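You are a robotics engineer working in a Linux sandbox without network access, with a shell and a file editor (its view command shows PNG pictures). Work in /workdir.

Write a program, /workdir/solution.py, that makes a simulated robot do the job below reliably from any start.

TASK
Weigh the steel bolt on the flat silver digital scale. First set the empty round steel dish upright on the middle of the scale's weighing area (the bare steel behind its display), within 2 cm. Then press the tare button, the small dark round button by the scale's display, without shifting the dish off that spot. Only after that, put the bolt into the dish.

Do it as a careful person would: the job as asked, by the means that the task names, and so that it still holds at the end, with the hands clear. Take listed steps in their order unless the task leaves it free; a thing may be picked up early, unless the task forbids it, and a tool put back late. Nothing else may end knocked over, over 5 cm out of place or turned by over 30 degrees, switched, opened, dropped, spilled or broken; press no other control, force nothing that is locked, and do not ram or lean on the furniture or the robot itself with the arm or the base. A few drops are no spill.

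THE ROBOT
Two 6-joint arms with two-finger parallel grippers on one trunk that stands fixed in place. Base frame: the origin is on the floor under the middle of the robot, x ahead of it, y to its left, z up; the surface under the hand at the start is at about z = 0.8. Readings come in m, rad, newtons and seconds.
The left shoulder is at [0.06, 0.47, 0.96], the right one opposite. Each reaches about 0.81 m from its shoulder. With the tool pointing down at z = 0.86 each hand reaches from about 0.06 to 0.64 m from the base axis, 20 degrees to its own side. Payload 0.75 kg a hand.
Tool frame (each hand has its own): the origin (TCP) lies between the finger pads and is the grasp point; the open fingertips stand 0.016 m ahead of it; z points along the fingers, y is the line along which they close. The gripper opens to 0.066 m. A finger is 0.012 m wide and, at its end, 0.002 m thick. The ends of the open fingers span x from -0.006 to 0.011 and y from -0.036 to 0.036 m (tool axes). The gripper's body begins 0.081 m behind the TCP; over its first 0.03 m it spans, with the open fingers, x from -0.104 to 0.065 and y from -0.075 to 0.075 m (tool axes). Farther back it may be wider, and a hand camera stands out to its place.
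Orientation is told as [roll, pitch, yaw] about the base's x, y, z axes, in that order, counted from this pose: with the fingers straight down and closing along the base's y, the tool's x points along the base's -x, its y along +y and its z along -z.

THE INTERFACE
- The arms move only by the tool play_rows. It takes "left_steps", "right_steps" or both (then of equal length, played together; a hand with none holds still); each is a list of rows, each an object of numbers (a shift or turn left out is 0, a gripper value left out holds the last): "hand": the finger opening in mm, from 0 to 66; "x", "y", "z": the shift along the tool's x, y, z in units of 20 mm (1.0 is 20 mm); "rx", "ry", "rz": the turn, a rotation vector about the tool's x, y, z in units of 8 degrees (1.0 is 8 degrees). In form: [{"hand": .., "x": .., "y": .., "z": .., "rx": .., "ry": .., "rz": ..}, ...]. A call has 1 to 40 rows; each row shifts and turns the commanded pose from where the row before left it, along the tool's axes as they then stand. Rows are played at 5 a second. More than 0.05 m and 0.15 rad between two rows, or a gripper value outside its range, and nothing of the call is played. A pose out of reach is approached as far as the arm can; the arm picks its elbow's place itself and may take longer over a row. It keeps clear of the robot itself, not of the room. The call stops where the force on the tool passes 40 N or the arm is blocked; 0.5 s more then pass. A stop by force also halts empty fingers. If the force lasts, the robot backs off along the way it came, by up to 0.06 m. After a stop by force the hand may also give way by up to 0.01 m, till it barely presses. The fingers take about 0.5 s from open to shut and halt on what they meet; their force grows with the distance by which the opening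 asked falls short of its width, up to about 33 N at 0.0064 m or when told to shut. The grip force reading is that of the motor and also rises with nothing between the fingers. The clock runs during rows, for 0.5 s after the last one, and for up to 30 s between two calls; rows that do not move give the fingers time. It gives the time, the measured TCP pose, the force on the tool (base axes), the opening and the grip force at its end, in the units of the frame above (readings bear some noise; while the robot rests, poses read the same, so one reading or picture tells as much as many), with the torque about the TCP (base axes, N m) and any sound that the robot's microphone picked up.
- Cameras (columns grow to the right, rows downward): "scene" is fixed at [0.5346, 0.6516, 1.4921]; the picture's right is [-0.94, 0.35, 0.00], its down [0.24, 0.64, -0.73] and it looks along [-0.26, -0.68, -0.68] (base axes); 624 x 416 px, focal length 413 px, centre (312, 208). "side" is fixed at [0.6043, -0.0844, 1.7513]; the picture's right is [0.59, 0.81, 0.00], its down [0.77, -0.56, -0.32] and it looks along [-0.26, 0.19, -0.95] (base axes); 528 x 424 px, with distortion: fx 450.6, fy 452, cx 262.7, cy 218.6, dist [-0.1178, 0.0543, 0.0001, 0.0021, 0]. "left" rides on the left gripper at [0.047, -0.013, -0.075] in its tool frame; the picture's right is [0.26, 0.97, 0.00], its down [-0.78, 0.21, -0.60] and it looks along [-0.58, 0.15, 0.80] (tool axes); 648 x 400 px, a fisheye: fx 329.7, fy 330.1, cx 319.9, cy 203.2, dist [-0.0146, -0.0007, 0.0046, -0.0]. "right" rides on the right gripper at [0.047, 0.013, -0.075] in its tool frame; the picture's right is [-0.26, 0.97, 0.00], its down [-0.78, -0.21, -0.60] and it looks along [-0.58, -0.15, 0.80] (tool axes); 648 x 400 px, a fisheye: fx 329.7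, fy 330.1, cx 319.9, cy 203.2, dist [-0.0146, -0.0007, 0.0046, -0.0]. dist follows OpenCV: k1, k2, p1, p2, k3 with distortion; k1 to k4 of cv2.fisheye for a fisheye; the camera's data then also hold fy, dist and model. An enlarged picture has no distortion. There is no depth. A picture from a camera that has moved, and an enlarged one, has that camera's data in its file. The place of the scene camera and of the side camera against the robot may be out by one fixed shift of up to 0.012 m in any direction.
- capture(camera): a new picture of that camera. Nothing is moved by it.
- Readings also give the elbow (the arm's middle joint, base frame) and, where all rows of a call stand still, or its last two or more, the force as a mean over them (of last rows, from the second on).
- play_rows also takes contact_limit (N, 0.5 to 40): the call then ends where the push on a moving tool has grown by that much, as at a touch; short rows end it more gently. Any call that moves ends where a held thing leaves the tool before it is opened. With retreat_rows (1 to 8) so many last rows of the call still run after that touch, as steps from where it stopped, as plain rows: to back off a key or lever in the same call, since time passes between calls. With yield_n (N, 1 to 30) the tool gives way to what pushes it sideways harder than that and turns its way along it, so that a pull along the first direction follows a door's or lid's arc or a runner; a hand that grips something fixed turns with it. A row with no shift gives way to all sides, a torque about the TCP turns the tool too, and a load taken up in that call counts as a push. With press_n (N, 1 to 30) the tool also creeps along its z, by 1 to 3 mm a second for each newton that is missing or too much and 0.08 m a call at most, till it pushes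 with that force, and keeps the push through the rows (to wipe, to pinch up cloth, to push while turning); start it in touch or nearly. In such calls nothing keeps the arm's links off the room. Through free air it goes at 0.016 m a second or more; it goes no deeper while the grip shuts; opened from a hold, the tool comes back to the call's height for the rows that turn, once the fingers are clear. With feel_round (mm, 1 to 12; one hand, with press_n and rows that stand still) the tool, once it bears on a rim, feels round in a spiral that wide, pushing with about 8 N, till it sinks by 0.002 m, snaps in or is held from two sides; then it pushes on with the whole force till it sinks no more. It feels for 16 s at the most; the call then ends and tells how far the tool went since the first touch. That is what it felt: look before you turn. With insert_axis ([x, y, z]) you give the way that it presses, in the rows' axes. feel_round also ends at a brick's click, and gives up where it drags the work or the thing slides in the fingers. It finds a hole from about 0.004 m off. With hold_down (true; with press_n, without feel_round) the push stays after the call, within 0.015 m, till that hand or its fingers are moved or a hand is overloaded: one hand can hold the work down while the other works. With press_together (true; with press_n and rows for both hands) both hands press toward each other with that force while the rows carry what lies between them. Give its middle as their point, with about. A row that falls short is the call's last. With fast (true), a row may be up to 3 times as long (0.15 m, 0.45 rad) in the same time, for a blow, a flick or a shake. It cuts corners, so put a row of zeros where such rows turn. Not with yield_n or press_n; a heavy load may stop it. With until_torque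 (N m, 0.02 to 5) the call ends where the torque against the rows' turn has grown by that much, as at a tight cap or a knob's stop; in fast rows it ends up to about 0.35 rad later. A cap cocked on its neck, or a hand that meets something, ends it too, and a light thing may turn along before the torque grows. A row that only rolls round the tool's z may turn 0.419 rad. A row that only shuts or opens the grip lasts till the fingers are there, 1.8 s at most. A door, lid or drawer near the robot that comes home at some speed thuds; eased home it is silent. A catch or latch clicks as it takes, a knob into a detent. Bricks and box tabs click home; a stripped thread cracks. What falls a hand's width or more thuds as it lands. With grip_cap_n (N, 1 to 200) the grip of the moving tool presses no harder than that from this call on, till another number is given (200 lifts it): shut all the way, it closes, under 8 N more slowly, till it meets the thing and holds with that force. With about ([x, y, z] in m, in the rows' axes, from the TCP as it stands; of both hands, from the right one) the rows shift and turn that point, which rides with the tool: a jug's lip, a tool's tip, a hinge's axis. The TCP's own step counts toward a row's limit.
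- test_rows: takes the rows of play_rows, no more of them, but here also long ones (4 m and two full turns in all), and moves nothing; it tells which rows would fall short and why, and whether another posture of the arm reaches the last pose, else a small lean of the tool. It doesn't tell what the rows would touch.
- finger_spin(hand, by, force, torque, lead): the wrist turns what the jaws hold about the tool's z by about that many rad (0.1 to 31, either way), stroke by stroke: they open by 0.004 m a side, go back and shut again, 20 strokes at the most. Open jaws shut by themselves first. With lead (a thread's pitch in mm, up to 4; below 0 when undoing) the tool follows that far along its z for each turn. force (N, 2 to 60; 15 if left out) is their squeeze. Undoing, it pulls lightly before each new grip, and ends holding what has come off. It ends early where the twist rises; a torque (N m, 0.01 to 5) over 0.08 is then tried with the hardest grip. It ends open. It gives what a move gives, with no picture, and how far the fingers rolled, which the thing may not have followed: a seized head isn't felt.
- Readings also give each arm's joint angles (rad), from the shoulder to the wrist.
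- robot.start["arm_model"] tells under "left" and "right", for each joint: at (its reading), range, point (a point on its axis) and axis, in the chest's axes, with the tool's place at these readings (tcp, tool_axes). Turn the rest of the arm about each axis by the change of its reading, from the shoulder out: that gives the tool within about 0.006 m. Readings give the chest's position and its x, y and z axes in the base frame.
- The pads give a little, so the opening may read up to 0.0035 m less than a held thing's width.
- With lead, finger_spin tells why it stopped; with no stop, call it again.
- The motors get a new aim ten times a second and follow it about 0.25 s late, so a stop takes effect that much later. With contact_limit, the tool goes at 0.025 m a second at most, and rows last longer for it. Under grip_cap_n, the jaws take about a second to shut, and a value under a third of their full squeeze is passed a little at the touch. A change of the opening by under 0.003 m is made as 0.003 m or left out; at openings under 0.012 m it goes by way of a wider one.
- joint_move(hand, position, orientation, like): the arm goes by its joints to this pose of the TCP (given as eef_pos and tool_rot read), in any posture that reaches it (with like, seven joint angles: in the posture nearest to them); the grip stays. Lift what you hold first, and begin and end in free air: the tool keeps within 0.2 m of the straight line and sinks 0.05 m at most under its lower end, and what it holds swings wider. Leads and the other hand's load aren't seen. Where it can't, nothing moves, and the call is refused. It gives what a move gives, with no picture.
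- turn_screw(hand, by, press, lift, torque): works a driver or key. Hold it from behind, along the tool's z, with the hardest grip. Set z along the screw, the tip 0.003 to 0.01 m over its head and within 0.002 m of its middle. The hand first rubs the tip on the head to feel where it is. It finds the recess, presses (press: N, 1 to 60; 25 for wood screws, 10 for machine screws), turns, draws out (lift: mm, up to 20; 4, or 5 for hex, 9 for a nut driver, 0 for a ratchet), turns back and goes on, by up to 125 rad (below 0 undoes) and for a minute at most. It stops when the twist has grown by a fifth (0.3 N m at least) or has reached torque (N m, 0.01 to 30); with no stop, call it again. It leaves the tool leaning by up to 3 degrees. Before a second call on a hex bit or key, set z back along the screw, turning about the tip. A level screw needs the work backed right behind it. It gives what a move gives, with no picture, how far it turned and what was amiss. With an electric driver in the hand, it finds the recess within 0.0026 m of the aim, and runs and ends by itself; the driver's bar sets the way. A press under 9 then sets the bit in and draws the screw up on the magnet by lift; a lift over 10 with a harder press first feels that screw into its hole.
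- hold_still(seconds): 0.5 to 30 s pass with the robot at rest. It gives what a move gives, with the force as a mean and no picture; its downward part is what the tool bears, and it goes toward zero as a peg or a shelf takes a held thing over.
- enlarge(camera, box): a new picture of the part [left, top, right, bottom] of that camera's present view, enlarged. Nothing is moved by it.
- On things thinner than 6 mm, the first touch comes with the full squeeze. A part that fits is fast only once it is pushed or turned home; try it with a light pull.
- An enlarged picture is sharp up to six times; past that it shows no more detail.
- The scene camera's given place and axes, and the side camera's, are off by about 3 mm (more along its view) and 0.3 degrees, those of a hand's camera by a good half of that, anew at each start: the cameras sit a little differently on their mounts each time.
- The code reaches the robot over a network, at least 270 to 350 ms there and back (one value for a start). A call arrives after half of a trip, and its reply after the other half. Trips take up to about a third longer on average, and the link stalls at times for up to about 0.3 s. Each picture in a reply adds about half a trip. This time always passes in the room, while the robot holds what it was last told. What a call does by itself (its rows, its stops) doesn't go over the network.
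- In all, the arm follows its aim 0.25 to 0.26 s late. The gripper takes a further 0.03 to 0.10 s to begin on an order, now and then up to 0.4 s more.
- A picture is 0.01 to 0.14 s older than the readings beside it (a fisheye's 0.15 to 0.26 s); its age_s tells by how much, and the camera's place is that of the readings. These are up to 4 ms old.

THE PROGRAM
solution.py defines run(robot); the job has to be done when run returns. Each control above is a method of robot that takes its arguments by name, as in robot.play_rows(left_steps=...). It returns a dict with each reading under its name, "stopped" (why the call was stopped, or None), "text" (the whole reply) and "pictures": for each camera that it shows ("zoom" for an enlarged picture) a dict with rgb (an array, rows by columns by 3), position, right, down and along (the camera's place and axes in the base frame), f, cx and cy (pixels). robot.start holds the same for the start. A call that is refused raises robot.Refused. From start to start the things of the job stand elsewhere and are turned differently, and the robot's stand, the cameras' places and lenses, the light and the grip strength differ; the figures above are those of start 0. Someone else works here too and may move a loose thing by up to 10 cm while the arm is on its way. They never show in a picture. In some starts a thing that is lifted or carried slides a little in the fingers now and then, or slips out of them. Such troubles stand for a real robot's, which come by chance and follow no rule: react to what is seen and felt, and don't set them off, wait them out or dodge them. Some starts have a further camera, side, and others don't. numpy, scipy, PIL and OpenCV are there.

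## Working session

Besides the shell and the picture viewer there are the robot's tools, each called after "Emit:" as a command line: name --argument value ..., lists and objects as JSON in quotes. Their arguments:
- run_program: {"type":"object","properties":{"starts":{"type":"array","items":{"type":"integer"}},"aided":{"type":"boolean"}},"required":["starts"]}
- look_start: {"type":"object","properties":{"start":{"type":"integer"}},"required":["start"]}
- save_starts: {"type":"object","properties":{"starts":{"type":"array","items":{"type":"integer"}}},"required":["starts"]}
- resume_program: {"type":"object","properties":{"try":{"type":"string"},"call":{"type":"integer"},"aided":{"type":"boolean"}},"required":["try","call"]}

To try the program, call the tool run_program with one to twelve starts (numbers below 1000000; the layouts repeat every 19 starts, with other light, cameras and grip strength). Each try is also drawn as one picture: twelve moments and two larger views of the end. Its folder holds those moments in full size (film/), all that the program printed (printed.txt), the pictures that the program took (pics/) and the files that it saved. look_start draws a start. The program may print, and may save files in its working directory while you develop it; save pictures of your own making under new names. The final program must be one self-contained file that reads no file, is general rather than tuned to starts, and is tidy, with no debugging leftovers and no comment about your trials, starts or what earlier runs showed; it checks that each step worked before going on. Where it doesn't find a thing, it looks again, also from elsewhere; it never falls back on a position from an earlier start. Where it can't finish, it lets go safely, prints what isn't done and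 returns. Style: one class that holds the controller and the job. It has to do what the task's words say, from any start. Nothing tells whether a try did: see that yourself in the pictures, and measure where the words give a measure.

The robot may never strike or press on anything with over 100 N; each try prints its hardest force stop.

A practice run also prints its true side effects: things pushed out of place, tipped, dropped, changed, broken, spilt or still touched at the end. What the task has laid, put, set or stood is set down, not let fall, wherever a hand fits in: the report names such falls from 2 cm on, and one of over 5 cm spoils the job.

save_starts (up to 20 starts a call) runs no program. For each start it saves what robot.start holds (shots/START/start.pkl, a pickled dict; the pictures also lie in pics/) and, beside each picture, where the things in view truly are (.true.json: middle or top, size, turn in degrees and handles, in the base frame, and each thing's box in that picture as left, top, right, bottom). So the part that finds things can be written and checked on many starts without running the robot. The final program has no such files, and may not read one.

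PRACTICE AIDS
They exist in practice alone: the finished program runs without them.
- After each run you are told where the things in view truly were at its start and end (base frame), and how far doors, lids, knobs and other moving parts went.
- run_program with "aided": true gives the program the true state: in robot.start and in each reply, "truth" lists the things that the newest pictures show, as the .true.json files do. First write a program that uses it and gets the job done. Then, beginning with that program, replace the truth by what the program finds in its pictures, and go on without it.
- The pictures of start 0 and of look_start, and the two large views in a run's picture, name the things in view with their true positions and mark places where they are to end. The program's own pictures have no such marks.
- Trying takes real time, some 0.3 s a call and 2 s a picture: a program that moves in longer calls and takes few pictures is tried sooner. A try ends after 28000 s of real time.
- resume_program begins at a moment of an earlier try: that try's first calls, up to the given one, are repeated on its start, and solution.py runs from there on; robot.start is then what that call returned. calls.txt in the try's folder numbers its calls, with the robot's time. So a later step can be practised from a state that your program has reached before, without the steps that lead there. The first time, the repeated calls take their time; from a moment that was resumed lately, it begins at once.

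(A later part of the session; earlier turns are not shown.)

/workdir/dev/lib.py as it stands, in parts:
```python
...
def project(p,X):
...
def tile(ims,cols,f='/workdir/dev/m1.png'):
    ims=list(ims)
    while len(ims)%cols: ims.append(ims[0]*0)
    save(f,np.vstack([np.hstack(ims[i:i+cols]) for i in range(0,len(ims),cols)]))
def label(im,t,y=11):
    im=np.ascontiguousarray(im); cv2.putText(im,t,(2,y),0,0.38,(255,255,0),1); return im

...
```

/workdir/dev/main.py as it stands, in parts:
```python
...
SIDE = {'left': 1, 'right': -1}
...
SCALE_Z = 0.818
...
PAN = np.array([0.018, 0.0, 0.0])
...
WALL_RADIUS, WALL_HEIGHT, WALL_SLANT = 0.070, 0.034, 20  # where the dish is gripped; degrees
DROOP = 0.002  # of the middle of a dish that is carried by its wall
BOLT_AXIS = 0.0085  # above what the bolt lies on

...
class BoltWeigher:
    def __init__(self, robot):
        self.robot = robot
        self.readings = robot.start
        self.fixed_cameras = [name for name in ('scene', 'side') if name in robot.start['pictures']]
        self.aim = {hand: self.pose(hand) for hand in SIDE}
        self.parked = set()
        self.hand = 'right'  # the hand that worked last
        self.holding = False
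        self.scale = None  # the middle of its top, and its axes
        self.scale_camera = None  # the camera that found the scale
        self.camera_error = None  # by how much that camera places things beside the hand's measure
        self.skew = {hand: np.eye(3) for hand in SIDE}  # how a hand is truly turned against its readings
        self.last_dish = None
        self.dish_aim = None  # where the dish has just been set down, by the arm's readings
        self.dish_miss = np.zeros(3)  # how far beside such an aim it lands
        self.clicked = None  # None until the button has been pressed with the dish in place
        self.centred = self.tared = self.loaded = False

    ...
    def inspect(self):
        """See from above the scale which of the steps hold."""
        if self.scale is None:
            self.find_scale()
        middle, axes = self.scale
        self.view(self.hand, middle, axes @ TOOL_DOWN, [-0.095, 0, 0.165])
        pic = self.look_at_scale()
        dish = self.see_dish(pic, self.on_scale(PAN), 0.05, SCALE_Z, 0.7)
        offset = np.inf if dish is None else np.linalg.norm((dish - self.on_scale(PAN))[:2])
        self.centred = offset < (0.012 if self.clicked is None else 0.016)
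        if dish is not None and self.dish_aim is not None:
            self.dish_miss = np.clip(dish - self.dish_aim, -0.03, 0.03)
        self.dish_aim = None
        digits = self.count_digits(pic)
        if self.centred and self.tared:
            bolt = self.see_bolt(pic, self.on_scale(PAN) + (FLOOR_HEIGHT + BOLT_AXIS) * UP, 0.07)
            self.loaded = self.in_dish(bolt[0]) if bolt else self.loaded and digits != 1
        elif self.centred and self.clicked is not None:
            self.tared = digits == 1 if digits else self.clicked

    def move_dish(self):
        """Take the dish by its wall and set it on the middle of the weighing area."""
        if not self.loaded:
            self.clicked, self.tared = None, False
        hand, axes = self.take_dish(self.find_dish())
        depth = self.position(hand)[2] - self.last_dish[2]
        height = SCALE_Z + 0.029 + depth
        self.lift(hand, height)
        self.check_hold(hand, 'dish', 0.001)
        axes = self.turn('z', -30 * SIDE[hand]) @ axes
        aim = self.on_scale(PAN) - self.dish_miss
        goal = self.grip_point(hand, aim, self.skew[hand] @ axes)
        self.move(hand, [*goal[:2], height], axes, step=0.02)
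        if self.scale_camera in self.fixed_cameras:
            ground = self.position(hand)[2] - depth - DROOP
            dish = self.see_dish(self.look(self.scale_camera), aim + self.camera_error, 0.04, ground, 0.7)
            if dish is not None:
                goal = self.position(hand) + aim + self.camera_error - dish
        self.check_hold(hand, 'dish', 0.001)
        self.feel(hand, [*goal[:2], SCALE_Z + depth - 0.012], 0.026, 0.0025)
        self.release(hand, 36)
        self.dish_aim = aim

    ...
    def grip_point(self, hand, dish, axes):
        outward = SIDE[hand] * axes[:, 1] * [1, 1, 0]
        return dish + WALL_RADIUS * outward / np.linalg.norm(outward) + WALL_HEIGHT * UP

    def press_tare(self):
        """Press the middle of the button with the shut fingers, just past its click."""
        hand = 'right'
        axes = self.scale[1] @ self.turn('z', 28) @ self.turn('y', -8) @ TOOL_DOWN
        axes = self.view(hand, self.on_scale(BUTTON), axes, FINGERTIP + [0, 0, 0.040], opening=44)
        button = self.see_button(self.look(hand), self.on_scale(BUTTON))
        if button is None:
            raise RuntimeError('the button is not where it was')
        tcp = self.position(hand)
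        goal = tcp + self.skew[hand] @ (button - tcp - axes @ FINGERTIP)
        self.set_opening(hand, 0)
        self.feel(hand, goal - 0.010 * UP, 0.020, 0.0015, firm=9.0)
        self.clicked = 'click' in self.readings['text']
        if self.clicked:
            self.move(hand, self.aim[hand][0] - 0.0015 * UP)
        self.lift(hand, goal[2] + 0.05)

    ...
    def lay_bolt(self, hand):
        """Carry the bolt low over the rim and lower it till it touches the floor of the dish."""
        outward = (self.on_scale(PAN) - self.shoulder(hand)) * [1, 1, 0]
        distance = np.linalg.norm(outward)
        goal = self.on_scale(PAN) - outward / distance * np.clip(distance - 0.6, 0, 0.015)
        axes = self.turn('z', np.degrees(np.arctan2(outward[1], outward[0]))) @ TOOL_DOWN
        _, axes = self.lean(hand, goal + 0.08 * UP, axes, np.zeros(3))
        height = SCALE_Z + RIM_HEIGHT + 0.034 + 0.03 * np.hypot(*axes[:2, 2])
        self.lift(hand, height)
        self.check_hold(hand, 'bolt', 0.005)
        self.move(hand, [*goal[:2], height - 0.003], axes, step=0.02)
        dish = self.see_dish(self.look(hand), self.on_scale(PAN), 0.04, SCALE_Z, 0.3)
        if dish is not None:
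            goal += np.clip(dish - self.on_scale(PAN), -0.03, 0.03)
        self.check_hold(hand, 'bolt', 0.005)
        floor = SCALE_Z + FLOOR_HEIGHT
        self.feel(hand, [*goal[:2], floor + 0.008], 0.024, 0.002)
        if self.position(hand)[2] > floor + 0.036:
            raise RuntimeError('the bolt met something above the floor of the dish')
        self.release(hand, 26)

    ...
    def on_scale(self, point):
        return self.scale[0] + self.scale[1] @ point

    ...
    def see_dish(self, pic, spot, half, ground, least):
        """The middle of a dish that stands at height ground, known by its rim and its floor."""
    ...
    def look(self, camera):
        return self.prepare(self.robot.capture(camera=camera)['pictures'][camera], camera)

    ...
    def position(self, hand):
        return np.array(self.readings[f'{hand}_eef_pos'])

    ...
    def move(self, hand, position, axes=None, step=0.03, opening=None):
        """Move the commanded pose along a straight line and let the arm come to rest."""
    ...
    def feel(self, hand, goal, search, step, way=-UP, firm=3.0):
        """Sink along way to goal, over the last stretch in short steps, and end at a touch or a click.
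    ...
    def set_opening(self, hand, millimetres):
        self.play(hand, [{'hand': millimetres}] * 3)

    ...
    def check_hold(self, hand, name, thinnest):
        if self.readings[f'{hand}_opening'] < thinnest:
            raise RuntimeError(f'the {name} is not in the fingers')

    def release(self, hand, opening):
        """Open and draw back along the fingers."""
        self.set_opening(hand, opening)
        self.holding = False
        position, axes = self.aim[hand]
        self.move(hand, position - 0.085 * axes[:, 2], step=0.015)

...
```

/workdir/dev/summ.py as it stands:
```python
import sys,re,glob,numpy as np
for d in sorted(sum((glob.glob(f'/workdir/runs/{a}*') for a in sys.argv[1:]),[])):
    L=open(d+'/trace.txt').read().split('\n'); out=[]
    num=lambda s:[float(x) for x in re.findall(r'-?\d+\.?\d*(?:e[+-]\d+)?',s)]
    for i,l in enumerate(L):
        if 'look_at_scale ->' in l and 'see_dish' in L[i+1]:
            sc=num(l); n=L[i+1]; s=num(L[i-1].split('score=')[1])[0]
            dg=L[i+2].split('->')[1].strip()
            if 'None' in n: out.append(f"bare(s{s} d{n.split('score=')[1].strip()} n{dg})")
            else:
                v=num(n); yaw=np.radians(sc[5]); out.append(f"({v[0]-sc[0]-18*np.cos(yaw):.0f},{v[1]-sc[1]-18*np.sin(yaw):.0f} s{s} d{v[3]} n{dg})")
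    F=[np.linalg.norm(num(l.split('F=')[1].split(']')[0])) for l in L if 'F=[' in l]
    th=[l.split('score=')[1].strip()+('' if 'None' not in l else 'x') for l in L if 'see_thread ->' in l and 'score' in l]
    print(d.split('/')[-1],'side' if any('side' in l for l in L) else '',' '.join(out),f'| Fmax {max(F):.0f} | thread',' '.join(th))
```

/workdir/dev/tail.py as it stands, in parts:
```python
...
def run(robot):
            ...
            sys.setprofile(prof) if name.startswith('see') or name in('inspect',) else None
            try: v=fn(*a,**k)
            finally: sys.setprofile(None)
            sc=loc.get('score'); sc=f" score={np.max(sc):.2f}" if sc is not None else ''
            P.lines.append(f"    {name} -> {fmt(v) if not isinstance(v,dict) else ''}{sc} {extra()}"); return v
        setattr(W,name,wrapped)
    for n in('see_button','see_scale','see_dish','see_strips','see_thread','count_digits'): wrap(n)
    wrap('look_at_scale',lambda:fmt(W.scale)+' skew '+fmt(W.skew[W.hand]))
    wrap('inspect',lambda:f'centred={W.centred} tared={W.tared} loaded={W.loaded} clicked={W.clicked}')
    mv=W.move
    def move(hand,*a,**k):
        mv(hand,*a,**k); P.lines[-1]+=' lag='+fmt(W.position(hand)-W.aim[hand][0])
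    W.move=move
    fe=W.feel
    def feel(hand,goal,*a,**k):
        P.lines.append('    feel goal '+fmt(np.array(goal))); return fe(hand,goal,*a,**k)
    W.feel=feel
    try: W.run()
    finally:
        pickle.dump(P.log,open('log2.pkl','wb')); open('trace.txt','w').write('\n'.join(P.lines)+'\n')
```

Emit:
run_program --starts '[41,48,53,55]'

```text
start 41: the program ran to its end; ended at 325 s after 200 calls; force stops 0; side effects: none; picture: runs/009_start41/film.png
truly, at the start (base frame, m): steel parts dish middle [0.332, -0.245, 0.821], turned 106.0 degrees; parts scale pan top [0.321, 0.05, 0.818], turned -90.0 degrees; parts scale tare button middle [0.217, -0.005, 0.819], slid to -0.0 (shut 0.0, open 0.002); bolt middle [0.341, 0.21, 0.809], turned -64.0 degrees; screw dish top [0.332, -0.245, 0.814], turned 106.0 degrees; parts scale middle [0.303, 0.05, 0.809], turned -90.0 degrees; valve housing middle [0.478, 0.172, 0.819], turned -89.0 degrees; dust plug middle [0.551, 0.059, 0.835], turned -92.0 degrees; part tray middle [0.515, 0.0, 0.808], turned -92.0 degrees; valve housing middle [0.553, 0.046, 0.819], turned -92.0 degrees; nut middle [0.243, 0.24, 0.804], turned -90.0 degrees; dust plug middle [0.548, -0.035, 0.835], turned -92.0 degrees; valve housing middle [0.55, 0.174, 0.819], turned -89.0 degrees; valve housing middle [0.476, 0.266, 0.819], turned -89.0 degrees; part tray middle [0.513, 0.22, 0.808], turned -89.0 degrees; valve housing middle [0.549, -0.048, 0.819], turned -92.0 degrees
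truly, at the end (base frame, m): steel parts dish middle [0.328, 0.049, 0.839], turned -98.0 degrees; parts scale pan top [0.321, 0.05, 0.818], turned -90.0 degrees; parts scale tare button middle [0.217, -0.005, 0.819], slid to -0.0 (shut 0.0, open 0.002); bolt middle [0.32, 0.05, 0.841], turned -63.0 degrees; screw dish top [0.328, 0.049, 0.832], turned -98.0 degrees; nut middle [0.243, 0.24, 0.804], turned -90.0 degrees; code reader middle [0.527, -0.299, 0.883], turned -160.0 degrees; valve housing middle [0.476, 0.266, 0.819], turned -89.0 degrees; cell lamp switch middle [0.545, 0.382, 0.867], turned to 90.0 degrees (shut 0.0, open 90.0); start button middle [0.545, 0.432, 0.862], slid to -0.0 (shut 0.0, open 0.004); reset button middle [0.545, 0.478, 0.862], slid to -0.0 (shut 0.0, open 0.004); shuttle switch middle [0.545, 0.532, 0.867], turned to 0.0 degrees (shut 0.0, open 90.0); valve housing middle [0.478, 0.172, 0.819], turned -89.0 degrees; route card middle [0.54, -0.47, 0.801], turned -87.0 degrees; part tray middle [0.513, 0.22, 0.808], turned -89.0 degrees; valve housing middle [0.548, 0.268, 0.819], turned -89.0 degrees
truly, parts that move: parts scale tare button slides from 0 (shut) to 2 (open) mm: -0 at the start, -0 to 1.5 on the way, -0 at the end; cell lamp switch turns from 0 (shut) to 90 (open) degrees: 90 at the start, 90 to 90 on the way, 90 at the end; start button slides from 0 (shut) to 4 (open) mm: -0 at the start, -0 to -0 on the way, -0 at the end; reset button slides from 0 (shut) to 4 (open) mm: -0 at the start, -0 to -0 on the way, -0 at the end; shuttle switch turns from 0 (shut) to 90 (open) degrees: 0 at the start, 0 to 0 on the way, 0 at the end; tools drawer slides from 0 (shut) to 400 (open) mm: 0 at the start, 0 to 0 on the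 way, 0 at the end
Trouble: stopped in row 5 (left hand): the held thing left the tool; the commanded pose is now the measured one
Trouble: stopped in row 5 (left hand): the held thing left the tool; the commanded pose is now the measured one
Done: the bolt is on the tared scale.

start 48: the program ran to its end; ended at 164 s after 98 calls; force stops 0; side effects: none; picture: runs/009_start48/film.png
truly, at the start (base frame, m): steel parts dish middle [0.364, -0.262, 0.821], turned -48.0 degrees; parts scale pan top [0.434, 0.0, 0.818], turned -90.0 degrees; parts scale tare button middle [0.33, -0.055, 0.819], slid to -0.0 (shut 0.0, open 0.002); bolt middle [0.422, 0.146, 0.809], turned -69.0 degrees; screw dish top [0.364, -0.262, 0.814], turned -48.0 degrees; parts scale middle [0.416, 0.0, 0.809], turned -90.0 degrees; nut middle [0.356, 0.19, 0.804], turned -90.0 degrees; valve housing middle [0.591, 0.122, 0.819], turned -89.0 degrees; valve housing middle [0.589, 0.216, 0.819], turned -89.0 degrees; part tray middle [0.628, -0.05, 0.808], turned -92.0 degrees; dust plug middle [0.664, 0.009, 0.835], turned -92.0 degrees; part tray middle [0.626, 0.17, 0.808], turned -89.0 degrees; cell lamp switch middle [0.545, 0.332, 0.867], turned to 90.0 degrees (shut 0.0, open 90.0); valve housing middle [0.663, 0.124, 0.819], turned -89.0 degrees; valve housing middle [0.666, -0.004, 0.819], turned -92.0 degrees; dust plug middle [0.661, -0.085, 0.835], turned -92.0 degrees
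truly, at the end (base frame, m): steel parts dish middle [0.431, 0.001, 0.839], turned 6.0 degrees; parts scale pan top [0.434, 0.0, 0.818], turned -90.0 degrees; parts scale tare button middle [0.33, -0.055, 0.819], slid to -0.0 (shut 0.0, open 0.002); bolt middle [0.429, 0.01, 0.841], turned -54.0 degrees; screw dish top [0.431, 0.001, 0.832], turned 6.0 degrees; nut middle [0.356, 0.19, 0.804], turned -90.0 degrees; start button middle [0.545, 0.382, 0.862], slid to -0.0 (shut 0.0, open 0.004); cell lamp switch middle [0.545, 0.332, 0.867], turned to 90.0 degrees (shut 0.0, open 90.0); reset button middle [0.545, 0.428, 0.862], slid to -0.0 (shut 0.0, open 0.004); shuttle switch middle [0.545, 0.482, 0.867], turned to 0.0 degrees (shut 0.0, open 90.0); bench emergency stop middle [0.553, 0.545, 0.899], slid to 0.0 (shut 0.0, open 0.007); route card middle [0.54, -0.52, 0.801], turned -87.0 degrees; code reader middle [0.64, -0.349, 0.883], turned -160.0 degrees
truly, parts that move: parts scale tare button slides from 0 (shut) to 2 (open) mm: -0 at the start, -0 to 2 on the way, -0 at the end; cell lamp switch turns from 0 (shut) to 90 (open) degrees: 90 at the start, 90 to 90 on the way, 90 at the end; start button slides from 0 (shut) to 4 (open) mm: -0 at the start, -0 to -0 on the way, -0 at the end; reset button slides from 0 (shut) to 4 (open) mm: -0 at the start, -0 to -0 on the way, -0 at the end; shuttle switch turns from 0 (shut) to 90 (open) degrees: 0 at the start, 0 to 0 on the way, 0 at the end; bench emergency stop slides from 0 (shut) to 7 (open) mm: 0 at the start, 0 to 0 on the way, 0 at the end; tools drawer slides from 0 (shut) to 400 (open) mm: 0 at the start, 0 to 0 on the way, 0 at the end
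Done: the bolt is on the tared scale.

start 53: the program ran to its end; ended at 150 s after 90 calls; force stops 0; side effects: none; picture: runs/009_start53/film.png
truly, at the start (base frame, m): steel parts dish middle [0.308, -0.182, 0.821], turned -97.0 degrees; parts scale pan top [0.332, 0.0, 0.818], turned -90.0 degrees; parts scale tare button middle [0.228, -0.055, 0.819], slid to -0.0 (shut 0.0, open 0.002); bolt middle [0.389, 0.212, 0.809], turned -136.0 degrees; screw dish top [0.308, -0.182, 0.814], turned -97.0 degrees; parts scale middle [0.314, 0.0, 0.809], turned -90.0 degrees; nut middle [0.254, 0.19, 0.804], turned -90.0 degrees; valve housing middle [0.489, 0.122, 0.819], turned -89.0 degrees; code reader middle [0.538, -0.349, 0.883], turned -160.0 degrees; valve housing middle [0.487, 0.216, 0.819], turned -89.0 degrees; sponge middle [0.524, -0.24, 0.816]; part tray middle [0.524, 0.17, 0.808], turned -89.0 degrees; dust plug middle [0.562, 0.009, 0.835], turned -92.0 degrees; dust plug middle [0.559, -0.085, 0.835], turned -92.0 degrees; valve housing middle [0.561, 0.124, 0.819], turned -89.0 degrees; part tray middle [0.526, -0.05, 0.808], turned -92.0 degrees
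truly, at the end (base frame, m): steel parts dish middle [0.332, 0.003, 0.839], turned -55.0 degrees; parts scale pan top [0.332, 0.0, 0.818], turned -90.0 degrees; parts scale tare button middle [0.228, -0.055, 0.819], slid to -0.0 (shut 0.0, open 0.002); bolt middle [0.333, 0.0, 0.841], turned 117.0 degrees; screw dish top [0.332, 0.003, 0.832], turned -55.0 degrees; nut middle [0.254, 0.19, 0.804], turned -90.0 degrees; code reader middle [0.538, -0.349, 0.883], turned -160.0 degrees; cell lamp switch middle [0.545, 0.332, 0.867], turned to 90.0 degrees (shut 0.0, open 90.0); start button middle [0.545, 0.382, 0.862], slid to -0.0 (shut 0.0, open 0.004); reset button middle [0.545, 0.428, 0.862], slid to -0.0 (shut 0.0, open 0.004); shuttle switch middle [0.545, 0.482, 0.867], turned to 0.0 degrees (shut 0.0, open 90.0); valve housing middle [0.487, 0.216, 0.819], turned -89.0 degrees; sponge middle [0.524, -0.24, 0.816]; route card middle [0.54, -0.52, 0.801], turned -87.0 degrees; valve housing middle [0.559, 0.218, 0.819], turned -89.0 degrees; valve housing middle [0.489, 0.122, 0.819], turned -89.0 degrees
truly, parts that move: parts scale tare button slides from 0 (shut) to 2 (open) mm: -0 at the start, -0 to 1.5 on the way, -0 at the end; start button slides from 0 (shut) to 4 (open) mm: -0 at the start, -0 to -0 on the way, -0 at the end; cell lamp switch turns from 0 (shut) to 90 (open) degrees: 90 at the start, 90 to 90 on the way, 90 at the end; reset button slides from 0 (shut) to 4 (open) mm: -0 at the start, -0 to -0 on the way, -0 at the end; shuttle switch turns from 0 (shut) to 90 (open) degrees: 0 at the start, 0 to 0 on the way, 0 at the end; bench emergency stop slides from 0 (shut) to 7 (open) mm: 0 at the start, 0 to 0 on the way, 0 at the end
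Done: the bolt is on the tared scale.

start 55: the program ran to its end; ended at 154 s after 91 calls; force stops 0; side effects: none; picture: runs/009_start55/film.png
truly, at the start (base frame, m): steel parts dish middle [0.44, -0.19, 0.821], turned -140.0 degrees; parts scale pan top [0.488, 0.05, 0.818], turned -90.0 degrees; parts scale tare button middle [0.384, -0.005, 0.819], slid to -0.0 (shut 0.0, open 0.002); bolt middle [0.527, 0.301, 0.809], turned 150.0 degrees; screw dish top [0.44, -0.19, 0.814], turned -140.0 degrees; nut middle [0.41, 0.24, 0.804], turned -90.0 degrees; parts scale middle [0.47, 0.05, 0.809], turned -90.0 degrees; valve housing middle [0.645, 0.172, 0.819], turned -89.0 degrees; cell lamp switch middle [0.595, 0.382, 0.867], turned to 90.0 degrees (shut 0.0, open 90.0); valve housing middle [0.643, 0.266, 0.819], turned -88.0 degrees; part tray middle [0.68, 0.22, 0.808], turned -88.0 degrees; code reader middle [0.694, -0.299, 0.883], turned -160.0 degrees; start button middle [0.595, 0.432, 0.862], slid to -0.0 (shut 0.0, open 0.004); sponge middle [0.68, -0.19, 0.816]; part tray middle [0.682, 0.0, 0.808], turned -92.0 degrees; dust plug middle [0.718, 0.059, 0.835], turned -92.0 degrees
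truly, at the end (base frame, m): steel parts dish middle [0.489, 0.054, 0.839], turned -103.0 degrees; parts scale pan top [0.488, 0.05, 0.818], turned -90.0 degrees; parts scale tare button middle [0.384, -0.005, 0.819], slid to -0.0 (shut 0.0, open 0.002); bolt middle [0.483, 0.048, 0.841], turned 129.0 degrees; screw dish top [0.489, 0.054, 0.832], turned -103.0 degrees; nut middle [0.41, 0.24, 0.804], turned -90.0 degrees; cell lamp switch middle [0.595, 0.382, 0.867], turned to 90.0 degrees (shut 0.0, open 90.0); start button middle [0.595, 0.432, 0.862], slid to -0.0 (shut 0.0, open 0.004); reset button middle [0.595, 0.478, 0.862], slid to -0.0 (shut 0.0, open 0.004); shuttle switch middle [0.595, 0.532, 0.867], turned to 0.0 degrees (shut 0.0, open 90.0); route card middle [0.59, -0.47, 0.801], turned -87.0 degrees; bench emergency stop middle [0.603, 0.595, 0.899], slid to 0.0 (shut 0.0, open 0.007)
truly, parts that move: parts scale tare button slides from 0 (shut) to 2 (open) mm: -0 at the start, -0 to 2 on the way, -0 at the end; cell lamp switch turns from 0 (shut) to 90 (open) degrees: 90 at the start, 90 to 90 on the way, 90 at the end; start button slides from 0 (shut) to 4 (open) mm: -0 at the start, -0 to -0 on the way, -0 at the end; reset button slides from 0 (shut) to 4 (open) mm: -0 at the start, -0 to -0 on the way, -0 at the end; shuttle switch turns from 0 (shut) to 90 (open) degrees: 0 at the start, 0 to 0 on the way, 0 at the end; bench emergency stop slides from 0 (shut) to 7 (open) mm: 0 at the start, 0 to 0 on the way, 0 at the end; tools drawer slides from 0 (shut) to 400 (open) mm: 0 at the start, 0 to 0 on the way, 0 at the end; spares drawer slides from 0 (shut) to 400 (open) mm: 0 at the start, 0 to 0 on the way, 0 at the end
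Done: the bolt is on the tared scale.
```

```bash
cd /workdir; python3 dev/summ.py 009 | cut -c1-330; for s in 41 48 53 55; do grep -A1 -E "PIC.* (move_dish/capture|.*lay_bolt/capture)" runs/009_start$s/trace.txt | grep -v "^--" | paste - - | sed 's/  */ /g'; done; grep -v "feel/feel" runs/009_start41/trace.txt | cut -c1-175 | sed -n '13,60p'
```

```text
009_start41  bare(s1.48 d0.32 n1) (-15,22 s1.4 d0.74 n3) (-9,-29 s1.26 d1.07 n3) (3,-1 s1.34 d0.84 n3) (4,-1 s1.28 d0.89 n1) (5,-1 s1.3 d1.12 n1) (5,-1 s1.29 d1.05 n1) (4,-2 s1.3 d1.11 n2) | Fmax 27 | thread 0.71 0.66 0.60 0.26x 0.17x 0.31x 0.72 0.67 0.60 0.23x 0.18x 0.30x 0.72 0.68 0.59 0.79
009_start48  bare(s1.39 d0.38 n1) (-6,0 s1.49 d0.85 n3) (-6,0 s1.43 d0.83 n1) (-5,1 s1.23 d1.18 n2) | Fmax 28 | thread 0.70 0.65 0.59 0.77
009_start53  bare(s1.31 d0.38 n1) (-1,4 s1.29 d0.84 n3) (-1,4 s1.2 d0.79 n1) (-2,2 s1.17 d1.09 n2) | Fmax 26 | thread 0.67 0.71 0.67 0.82
009_start55  bare(s1.15 d0.30 n1) (-3,3 s1.29 d0.85 n3) (-2,4 s1.22 d0.84 n1) (-3,2 s1.32 d1.0 n2) | Fmax 33 | thread 0.78 0.75 0.71 0.78
22 PIC[5] move_dish/capture scene 	 see_dish -> [322.7 33.5 844.6] score=0.74 
46 PIC[10] move_dish/capture scene 	 see_dish -> None score=0.66 
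70 PIC[15] move_dish/capture scene 	 see_dish -> None score=0.56 
184 PIC[48] move_bolt/lay_bolt/capture left 	 see_dish -> [318. 43.1 818. ] score=0.49 
22 PIC[5] move_dish/capture scene 	 see_dish -> [406.3 -22.7 842. ] score=1.25 
78 PIC[16] move_bolt/lay_bolt/capture left 	 see_dish -> [435.4 -5.3 818. ] score=0.53 
22 PIC[5] move_dish/capture scene 	 see_dish -> [306.9 -19. 844.1] score=1.14 
75 PIC[16] move_bolt/lay_bolt/capture left 	 see_dish -> [331.3 11.8 818. ] score=0.47 
22 PIC[5] move_dish/capture scene 	 see_dish -> [482.3 34.3 841. ] score=1.11 
75 PIC[16] move_bolt/lay_bolt/capture left 	 see_dish -> [483. 59.7 818. ] score=0.47 
7 PIC[2] move_dish/find_dish/overviews/capture scene 
    see_dish -> [ 335.5 -236.   800. ] score=1.39 
8 t=19 move_dish/take_dish/view r p=[ 258.7 -267.4  983.5] F=[1.9, -0.1, 6.2] op=0.0661  lag=[-0.8  0.2  5.7]
9 PIC[3] move_dish/take_dish/capture right 
    see_dish -> [ 315.4 -240.9  800. ] score=1.25 
10 t=22 move_dish/take_dish r p=[ 273.2 -315.   888.5] F=[0.9, -0.3, 8.2] op=0.045  lag=[1.7 1.9 5.6]
11 PIC[4] move_dish/take_dish/capture right 
    see_dish -> [ 330.1 -244.2  800. ] score=0.63 
    feel goal [ 287.7 -303.2  834. ]
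19 t=35 move_dish/take_dish/grip/set_opening r p=[ 293.2 -301.7  834.6] F=[1.3, 0.0, 5.2] op=0.0027 
20 t=37 move_dish/lift r p=[ 282.2 -306.5  887.4] F=[3.9, 1.2, -15.2] op=0.0023  lag=[-5.  -2.1 -8.2]
21 t=41 move_dish r p=[316.  -37.3 881.2] F=[-9.9, -14.6, -1.2] op=0.0022  lag=[ 1.  -3.3 -0.4]
22 PIC[5] move_dish/capture scene 
    see_dish -> [322.7  33.5 844.6] score=0.74 
    feel goal [318.7 -11.8 840.6]
27 t=50 move_dish/release/set_opening r p=[316.6  -8.9 875. ] F=[-3.1, -5.3, 2.8] op=0.0362 
28 t=52 move_dish/release r p=[313.4 -39.2 933.3] F=[1.2, 3.8, -7.5] op=0.0362  lag=[ -0.6  -1.3 -18.3]
29 t=54 inspect/view r p=[202.3  36.8 984. ] F=[-6.2, -25.1, -7.2] op=0.0661  lag=[ 3.1 -0.2  1. ]
30 PIC[6] inspect/look_at_scale/capture right 
    see_scale -> ([288.4  40.  816.4], rot[ 3.6  0.  -1.3]) score=1.40 
    look_at_scale ->  ([294.2  36.1 818. ], rot[-0.  -0.  -0.6]) skew rot[-1.8 -1.8  1.7]
    see_dish -> [297.6  57.7 818. ] score=0.74 
    count_digits -> 3 
    inspect -> None centred=False tared=False loaded=False clicked=None
31 t=59 move_dish/find_dish/overviews/park r p=[ 239.7 -379.5 1059.8] F=[9.8, 5.8, 2.9] op=0.0661  lag=[-0.3  0.5 -0.2]
32 PIC[7] move_dish/find_dish/overviews/capture scene 
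    see_dish -> [303.8  94.4 800. ] score=1.15 
33 t=64 move_dish/take_dish/view r p=[229.7  63.  994.8] F=[-5.7, -20.5, -5.3] op=0.0661  lag=[ 1.9  0.3 -1. ]
34 PIC[8] move_dish/take_dish/capture right 
    see_dish -> [292.   60.6 818. ] score=0.98 
35 t=67 move_dish/take_dish r p=[246.7 -15.2 886.3] F=[5.5, 17.0, -2.0] op=0.045  lag=[ -1.4   0.2 -14.6]
36 PIC[9] move_dish/take_dish/capture right 
    see_dish -> [305.9  56.8 818. ] score=0.48 
    feel goal [264.   -1.9 852. ]
43 t=78 move_dish/take_dish/grip/set_opening r p=[268.3  -4.1 853.9] F=[-2.4, -8.0, 4.7] op=0.0023 
44 t=80 move_dish/lift r p=[264.1  -8.9 870.9] F=[-0.2, 0.2, -12.7] op=0.0023  lag=[ -0.4  -6.4 -26. ]
45 t=83 move_dish r p=[327.7 -58.6 870.6] F=[-1.0, 1.2, -8.2] op=0.0023  lag=[ -1.9  -2.8 -12.3]
46 PIC[10] move_dish/capture scene 
    see_dish -> None score=0.66 
    feel goal [329.6 -55.8 841.9]
51 t=91 move_dish/release/set_opening r p=[330.9 -56.3 863.5] F=[3.4, 2.5, 3.6] op=0.0364 
52 t=93 move_dish/release r p=[324.8 -87.4 926.3] F=[0.6, 1.2, -9.3] op=0.0364  lag=[ -2.8  -3.1 -15.6]
53 t=96 inspect/view r p=[199.6  35.1 982.1] F=[-6.4, -24.1, -7.9] op=0.0661  lag=[ 0.4 -1.9 -0.9]
54 PIC[11] inspect/look_at_scale/capture right 
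    see_scale -> ([288.7  39.6 815.5], rot[-0.3  0.3 -1.9]) score=1.26 
    look_at_scale ->  ([294.2  36.1 818. ], rot[-0.  -0.  -0.6]) skew rot[-1.8 -1.8  1.7]
    see_dish -> [303.3   7.2 818. ] score=1.07 
    count_digits -> 3 
```

```bash
cd /workdir/dev; python3 - <<'EOF'
import pickle
from lib import *
ims=[]
for run,idx,c in (('009_start41',5,(.32,.04,.86)),('009_start41',10,(.32,.02,.86)),('009_start41',15,(.32,.04,.86)),('009_start48',5,(.41,-.02,.86)),('009_start53',5,(.31,-.02,.86)),('009_start55',5,(.48,.03,.86))):
    p=pickle.load(open(f'/workdir/runs/{run}/log2.pkl','rb'))[idx]['pic']
    u,v=project(p,c).astype(int); im=np.pad(p['rgb'],((100,100),(100,100),(0,0)))[v+100-75:v+100+55,u+100-70:u+100+70]
    ims.append(label(cv2.resize(im,None,fx=3,fy=3,interpolation=cv2.INTER_CUBIC),f'{run} {idx}'))
tile(ims,3)
EOF
cd ..; awk '/take_dish\/grip/{f=1} f{print} /move_dish\/release r/{f=0}' runs/009_start41/trace.txt | sed 's/move_dish//' | cut -c1-130
```

```text
19 t=35 /take_dish/grip/set_opening r p=[ 293.2 -301.7  834.6] F=[1.3, 0.0, 5.2] op=0.0027 
20 t=37 /lift r p=[ 282.2 -306.5  887.4] F=[3.9, 1.2, -15.2] op=0.0023  lag=[-5.  -2.1 -8.2]
21 t=41  r p=[316.  -37.3 881.2] F=[-9.9, -14.6, -1.2] op=0.0022  lag=[ 1.  -3.3 -0.4]
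22 PIC[5] /capture scene 
    see_dish -> [322.7  33.5 844.6] score=0.74 
    feel goal [318.7 -11.8 840.6]
23 t=44 /feel/feel r p=[323.4 -14.7 875. ] F=[-10.8, -20.4, 14.0] op=0.0022  lag=[ 4.7 -2.9 14.4]
24 t=45 /feel/feel r p=[323.5 -12.3 874.8] F=[-3.1, -15.0, 16.3] op=0.0022  lag=[ 9.5 -3.5 16.7]
25 t=47 /feel/feel r p=[323.7 -11.8 874.7] F=[-5.1, -16.1, 17.7] op=0.0022  lag=[ 9.7 -3.  19.1]
26 t=48 /feel/feel r p=[321.  -11.3 874.7] F=[-2.9, -10.2, 2.6] op=0.0022  lag=[ 7.  -2.5  3. ]
27 t=50 /release/set_opening r p=[316.6  -8.9 875. ] F=[-3.1, -5.3, 2.8] op=0.0362 
28 t=52 /release r p=[313.4 -39.2 933.3] F=[1.2, 3.8, -7.5] op=0.0362  lag=[ -0.6  -1.3 -18.3]
43 t=78 /take_dish/grip/set_opening r p=[268.3  -4.1 853.9] F=[-2.4, -8.0, 4.7] op=0.0023 
44 t=80 /lift r p=[264.1  -8.9 870.9] F=[-0.2, 0.2, -12.7] op=0.0023  lag=[ -0.4  -6.4 -26. ]
45 t=83  r p=[327.7 -58.6 870.6] F=[-1.0, 1.2, -8.2] op=0.0023  lag=[ -1.9  -2.8 -12.3]
46 PIC[10] /capture scene 
    see_dish -> None score=0.66 
    feel goal [329.6 -55.8 841.9]
47 t=85 /feel/feel r p=[331.6 -56.3 867. ] F=[1.5, -0.7, 8.1] op=0.0023  lag=[ 2.  -0.5  5.1]
48 t=86 /feel/feel r p=[332.7 -56.1 865.3] F=[2.6, -1.2, 8.6] op=0.0023  lag=[ 5.1 -0.8  5.9]
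49 t=88 /feel/feel r p=[332.9 -56.  865. ] F=[2.4, -0.9, 12.5] op=0.0023  lag=[ 5.3 -0.7  8.1]
50 t=89 /feel/feel r p=[332.9 -56.  865. ] F=[2.2, 0.5, 5.2] op=0.0023  lag=[ 5.3 -0.7  3. ]
51 t=91 /release/set_opening r p=[330.9 -56.3 863.5] F=[3.4, 2.5, 3.6] op=0.0364 
52 t=93 /release r p=[324.8 -87.4 926.3] F=[0.6, 1.2, -9.3] op=0.0364  lag=[ -2.8  -3.1 -15.6]
67 t=120 /take_dish/grip/set_opening r p=[276.2 -49.7 854.8] F=[2.4, -0.6, 5.9] op=0.0023 
68 t=122 /lift r p=[270.  -56.7 875.5] F=[0.2, 0.5, -13.2] op=0.0023  lag=[ -0.   -8.  -22.3]
69 t=124  r p=[336.8 -32.  881.7] F=[-11.3, -14.3, -2.6] op=0.0023  lag=[-1.7 -5.  -2.1]
70 PIC[15] /capture scene 
    see_dish -> None score=0.56 
    feel goal [338.5 -27.  842.8]
71 t=127 /feel/feel r p=[339.1 -28.9 865.3] F=[0.3, 0.5, 4.2] op=0.0023  lag=[ 0.6 -1.9  2.5]
72 t=128 /feel/feel r p=[339.3 -28.7 863.7] F=[-4.7, -9.1, 5.1] op=0.0023  lag=[ 1.4 -3.5  3.4]
73 t=129 /feel/feel r p=[340.  -27.6 863.1] F=[-0.2, -2.1, 6.7] op=0.0023  lag=[ 2.1 -2.4  5.3]
74 t=131 /feel/feel r p=[340.9 -27.1 861.4] F=[0.5, -2.5, 8.2] op=0.0023  lag=[ 3.  -1.9  6.1]
75 t=132 /feel/feel r p=[341.7 -26.7 859.8] F=[-0.6, -3.3, 8.4] op=0.0023  lag=[ 3.8 -1.5  7. ]
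76 t=134 /feel/feel r p=[342.6 -26.5 858.8] F=[3.7, 0.8, 9.5] op=0.0023  lag=[ 4.7 -1.3  8.5]
77 t=135 /feel/feel r p=[342.9 -26.2 858.5] F=[-0.4, -3.6, 11.5] op=0.0023  lag=[ 5.  -1.  10.7]
78 t=137 /feel/feel r p=[342.9 -26.3 858.6] F=[-2.1, -4.4, 0.9] op=0.0023  lag=[ 5.  -1.1  3.1]
79 t=138 /release/set_opening r p=[340.1 -27.3 857.3] F=[-9.3, -12.6, 0.8] op=0.0364 
80 t=141 /release r p=[336.7 -54.5 920. ] F=[8.5, 12.7, -4.2] op=0.0364  lag=[ -1.2  -0.3 -15.4]
```

View /workdir/dev/m1.png

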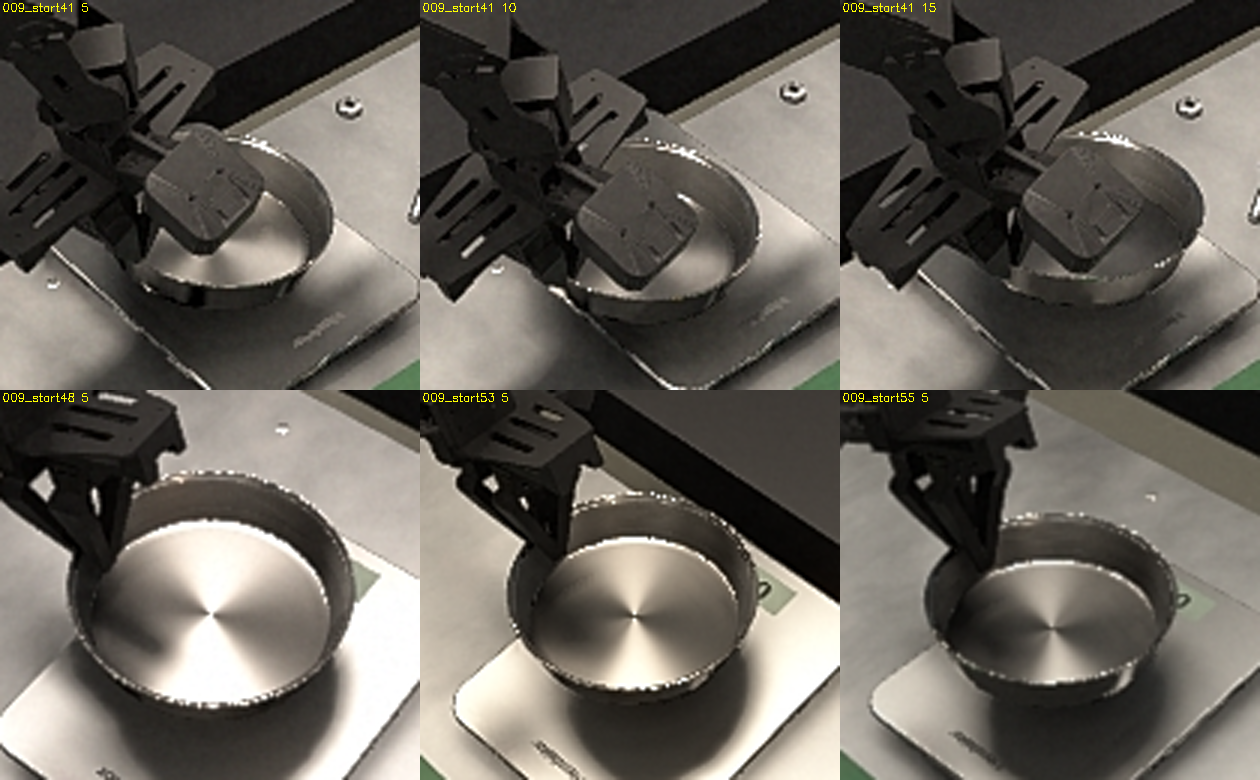

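```bash
cd /workdir/dev; python3 - <<'EOF'
s=open('main.py').read()
def rep(a,b):
    global s
    assert s.count(a)==1,(s.count(a),a)
    s=s.replace(a,b)
rep("""DROOP = 0.002  # of the middle of a dish that is carried by its wall
""","")
a=s.index("        aim = self.on_scale(PAN) - self.dish_miss"); b=s.index("        self.dish_aim = aim")
s=s[:a]+"""        aim = self.on_scale(PAN) - self.dish_miss
        to_grip = self.grip_point(hand, np.zeros(3), self.skew[hand] @ axes)
        self.move(hand, [*(aim + to_grip)[:2], height], axes, step=0.02)
        if self.scale_camera in self.fixed_cameras and not self.dish_miss.any():
            pan, tcp = self.on_scale(PAN) + self.camera_error, self.position(hand)
            dish = self.see_dish(self.look(self.scale_camera), pan, 0.04, tcp[2] - depth, 0.9)
            if dish is not None:
                aim = tcp - to_grip + pan - dish
        self.check_hold(hand, 'dish', 0.001)
        self.feel(hand, [*(aim + to_grip)[:2], SCALE_Z + depth - 0.012], 0.026, 0.0025)
        self.release(hand, 36)
"""+s[b:]
rep("np.clip(dish - self.dish_aim, -0.03, 0.03)","np.clip(dish - self.dish_aim, -0.03, 0.03) * [1, 1, 0]")
rep("[-0.095, 0, 0.165]","[-0.095, 0.01 * SIDE[self.hand], 0.165]")
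rep("0.05, SCALE_Z, 0.7)","0.05, SCALE_Z, 0.6)")
rep("0.04, SCALE_Z, 0.3)","0.04, SCALE_Z, 0.35)")
open('main.py','w').write(s)
EOF
cd ..; for r in 009_start41 007_start42 008_start46 007_start50; do grep -B1 see_strips runs/$r/trace.txt | grep -v "^--" | paste - - | grep scene | sed 's/  */ /g;s/move_bolt.find_bolt.overviews.capture//'; done
```

```text
98 PIC[19]  scene 	 see_strips -> ([346.8 224.8 808.5], [286.8 133.3 808.5], [250.8 166.3 808.5]) score=0.56 
130 PIC[30]  scene 	 see_strips -> ([336.3 227.8 808.5], [286.8 133.3 808.5], [249.3 164.8 808.5]) score=0.56 
160 PIC[41]  scene 	 see_strips -> ([328.8 229.3 808.5], [286.8 133.3 808.5], [250.8 166.3 808.5]) score=0.53 
51 PIC[8]  scene 	 see_strips -> ([343.8 196.3 808.5], [223.8 -12.2 808.5], [240.3 -42.2 808.5]) score=0.64 
83 PIC[19]  scene 	 see_strips -> ([342.3 193.3 808.5], [223.8 -10.7 808.5], [240.3 -42.2 808.5]) score=0.66 
48 PIC[8]  scene 	 see_strips -> ([339.3 350.8 808.5], [343.8 34.3 808.5], [402.3 232.3 808.5]) score=0.55 
78 PIC[19]  scene 	 see_strips -> ([336.3 361.3 808.5], [343.8 34.3 808.5], [402.3 232.3 808.5]) score=0.49 
46 PIC[8]  scene 	 see_strips -> ([358.8 130.3 808.5], [ 496.8 -115.7 808.5], [531.3 -94.7 808.5]) score=0.65 
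63 PIC[19]  scene 	 see_strips -> ([453.3 125.8 808.5], [ 496.8 -115.7 808.5], [531.3 -94.7 808.5]) score=0.47 
```

```bash
cd /workdir; sed -n '/^1[23][0-9] t=.*lay_bolt/,+22p' runs/009_start41/trace.txt | cut -c1-190 | head -40
```

```text
122 t=205 move_bolt/lay_bolt/lift l p=[332.5 203.7 859.1] F=[0.4, 0.5, -1.1] op=0.0 stopped in row 5 (left hand): the held thing left the tool; the commanded pose is now the measured one
123 t=208 let_go/lift l p=[331.1 204.6 932.3] F=[0.9, 1.0, -9.7] op=0.0  lag=[ -1.4   0.9 -11.7]
124 t=211 inspect/view l p=[199.   39.9 985.5] F=[-4.7, 17.4, -5.9] op=0.0659  lag=[-0.2  2.9  2.5]
125 PIC[26] inspect/look_at_scale/capture left 
    see_scale -> ([290.   40.7 818.7], rot[-0.8 -0.   1.1]) score=1.30 
    look_at_scale ->  ([294.2  36.1 818. ], rot[-0.  -0.  -0.6]) skew rot[0. 0. 0.]
    see_dish -> [317.6  34.8 818. ] score=1.12 
    count_digits -> 1 
    see_strips -> ([250.5  26.7 840.5], [367.5  35.7 840.5], [298.5  95.7 840.5]) score=0.33 
126 PIC[27] inspect/see_bolt/see_thread/enlarge/enlarge left 
    see_thread -> None score=0.26 
127 PIC[28] inspect/see_bolt/see_thread/enlarge/enlarge left 
    see_thread -> None score=0.17 
128 PIC[29] inspect/see_bolt/see_thread/enlarge/enlarge left 
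    see_thread -> None score=0.31 
    inspect -> None centred=True tared=True loaded=False clicked=True
129 t=217 move_bolt/find_bolt/overviews/park l p=[ 242.3  381.8 1058.5] F=[8.8, -5.0, 4.8] op=0.0659  lag=[ 2.3  1.8 -1.5]
130 PIC[30] move_bolt/find_bolt/overviews/capture scene 
    see_strips -> ([336.3 227.8 808.5], [286.8 133.3 808.5], [249.3 164.8 808.5]) score=0.56 
131 t=221 move_bolt/find_bolt/view l p=[ 299.3  232.3 1000.5] F=[-8.1, 9.9, -2.8] op=0.0659  lag=[-2.   4.5  2. ]
132 PIC[31] move_bolt/find_bolt/capture left 
    see_strips -> ([322.  204.5 808.5], [301.  114.5 808.5], [434.5 192.5 808.5]) score=0.45 
133 PIC[32] move_bolt/find_bolt/see_bolt/see_thread/enlarge/enlarge left 
```

```bash
cd /workdir/dev; python3 - <<'EOF'
s=open('main.py').read()
def rep(a,b):
    global s
    assert s.count(a)==1,(s.count(a),a)
    s=s.replace(a,b)
rep("""        self.clicked = None  # None until the button has been pressed with the dish in place
""","""        self.presses = []  # for each press since the dish was set down, whether the button clicked
""")
rep("(0.012 if self.clicked is None else 0.016)","(0.016 if self.presses else 0.012)")
rep("""        elif self.centred and self.clicked is not None:
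            self.tared = digits == 1 if digits else self.clicked
""","""        elif self.centred and self.presses:
            self.tared = digits == 1 or sum(self.presses) >= (1 if digits is None else 2)
""")
rep("self.clicked, self.tared = None, False","self.presses, self.tared = [], False")
rep("""        self.clicked = 'click' in self.readings['text']
        if self.clicked:
""","""        self.presses.append('click' in self.readings['text'])
        if self.presses[-1]:
""")
open('main.py','w').write(s)
t=open('tail.py').read()
t=t.replace("clicked={W.clicked}","presses={W.presses}")
t=t.replace("    try: W.run()","    if 'fault' in globals(): fault(W,P)\n    try: W.run()")
open('tail.py','w').write(t)
EOF
cat > build.sh <<'EOF'
#!/bin/sh
cd /workdir/dev; if [ "$1" = debug ]; then cat main.py tail.py $2 > ../solution.py; else cp main.py ../solution.py; fi
EOF
cat > fA.py <<'EOF'
def fault(W,P): W.fixed_cameras=[]
EOF
cat > fB.py <<'EOF'
def fault(W,P):
    """drop the dish once when it is over the scale's edge, and the bolt once near the scale"""
    import random
    mv=W.move; done=set()
    def move(hand,position,axes=None,step=0.03,opening=None):
        who=sys._getframe(1).f_code.co_name
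        if who in('move_dish','lay_bolt') and step==0.02 and who not in done:
            done.add(who); p0,a0=W.aim[hand]; p1=np.array(position); d=np.linalg.norm(p1-p0)
            back=random.uniform(0.085,0.125) if who=='move_dish' else random.uniform(0.075,0.115)
            f=max(0,1-back/d); r=Rotation.from_matrix(a0.T@axes).as_rotvec()
            mv(hand,p0+f*(p1-p0),a0@Rotation.from_rotvec(f*r).as_matrix(),step)
            W.set_opening(hand,30); W.set_opening(hand,0); W.holding=False
            print('injected drop in',who,round(back,3)); raise RuntimeError('injected drop')
        return mv(hand,position,axes,step,opening)
    W.move=move
EOF
./build.sh debug fA.py
```

```text
(no output)
```

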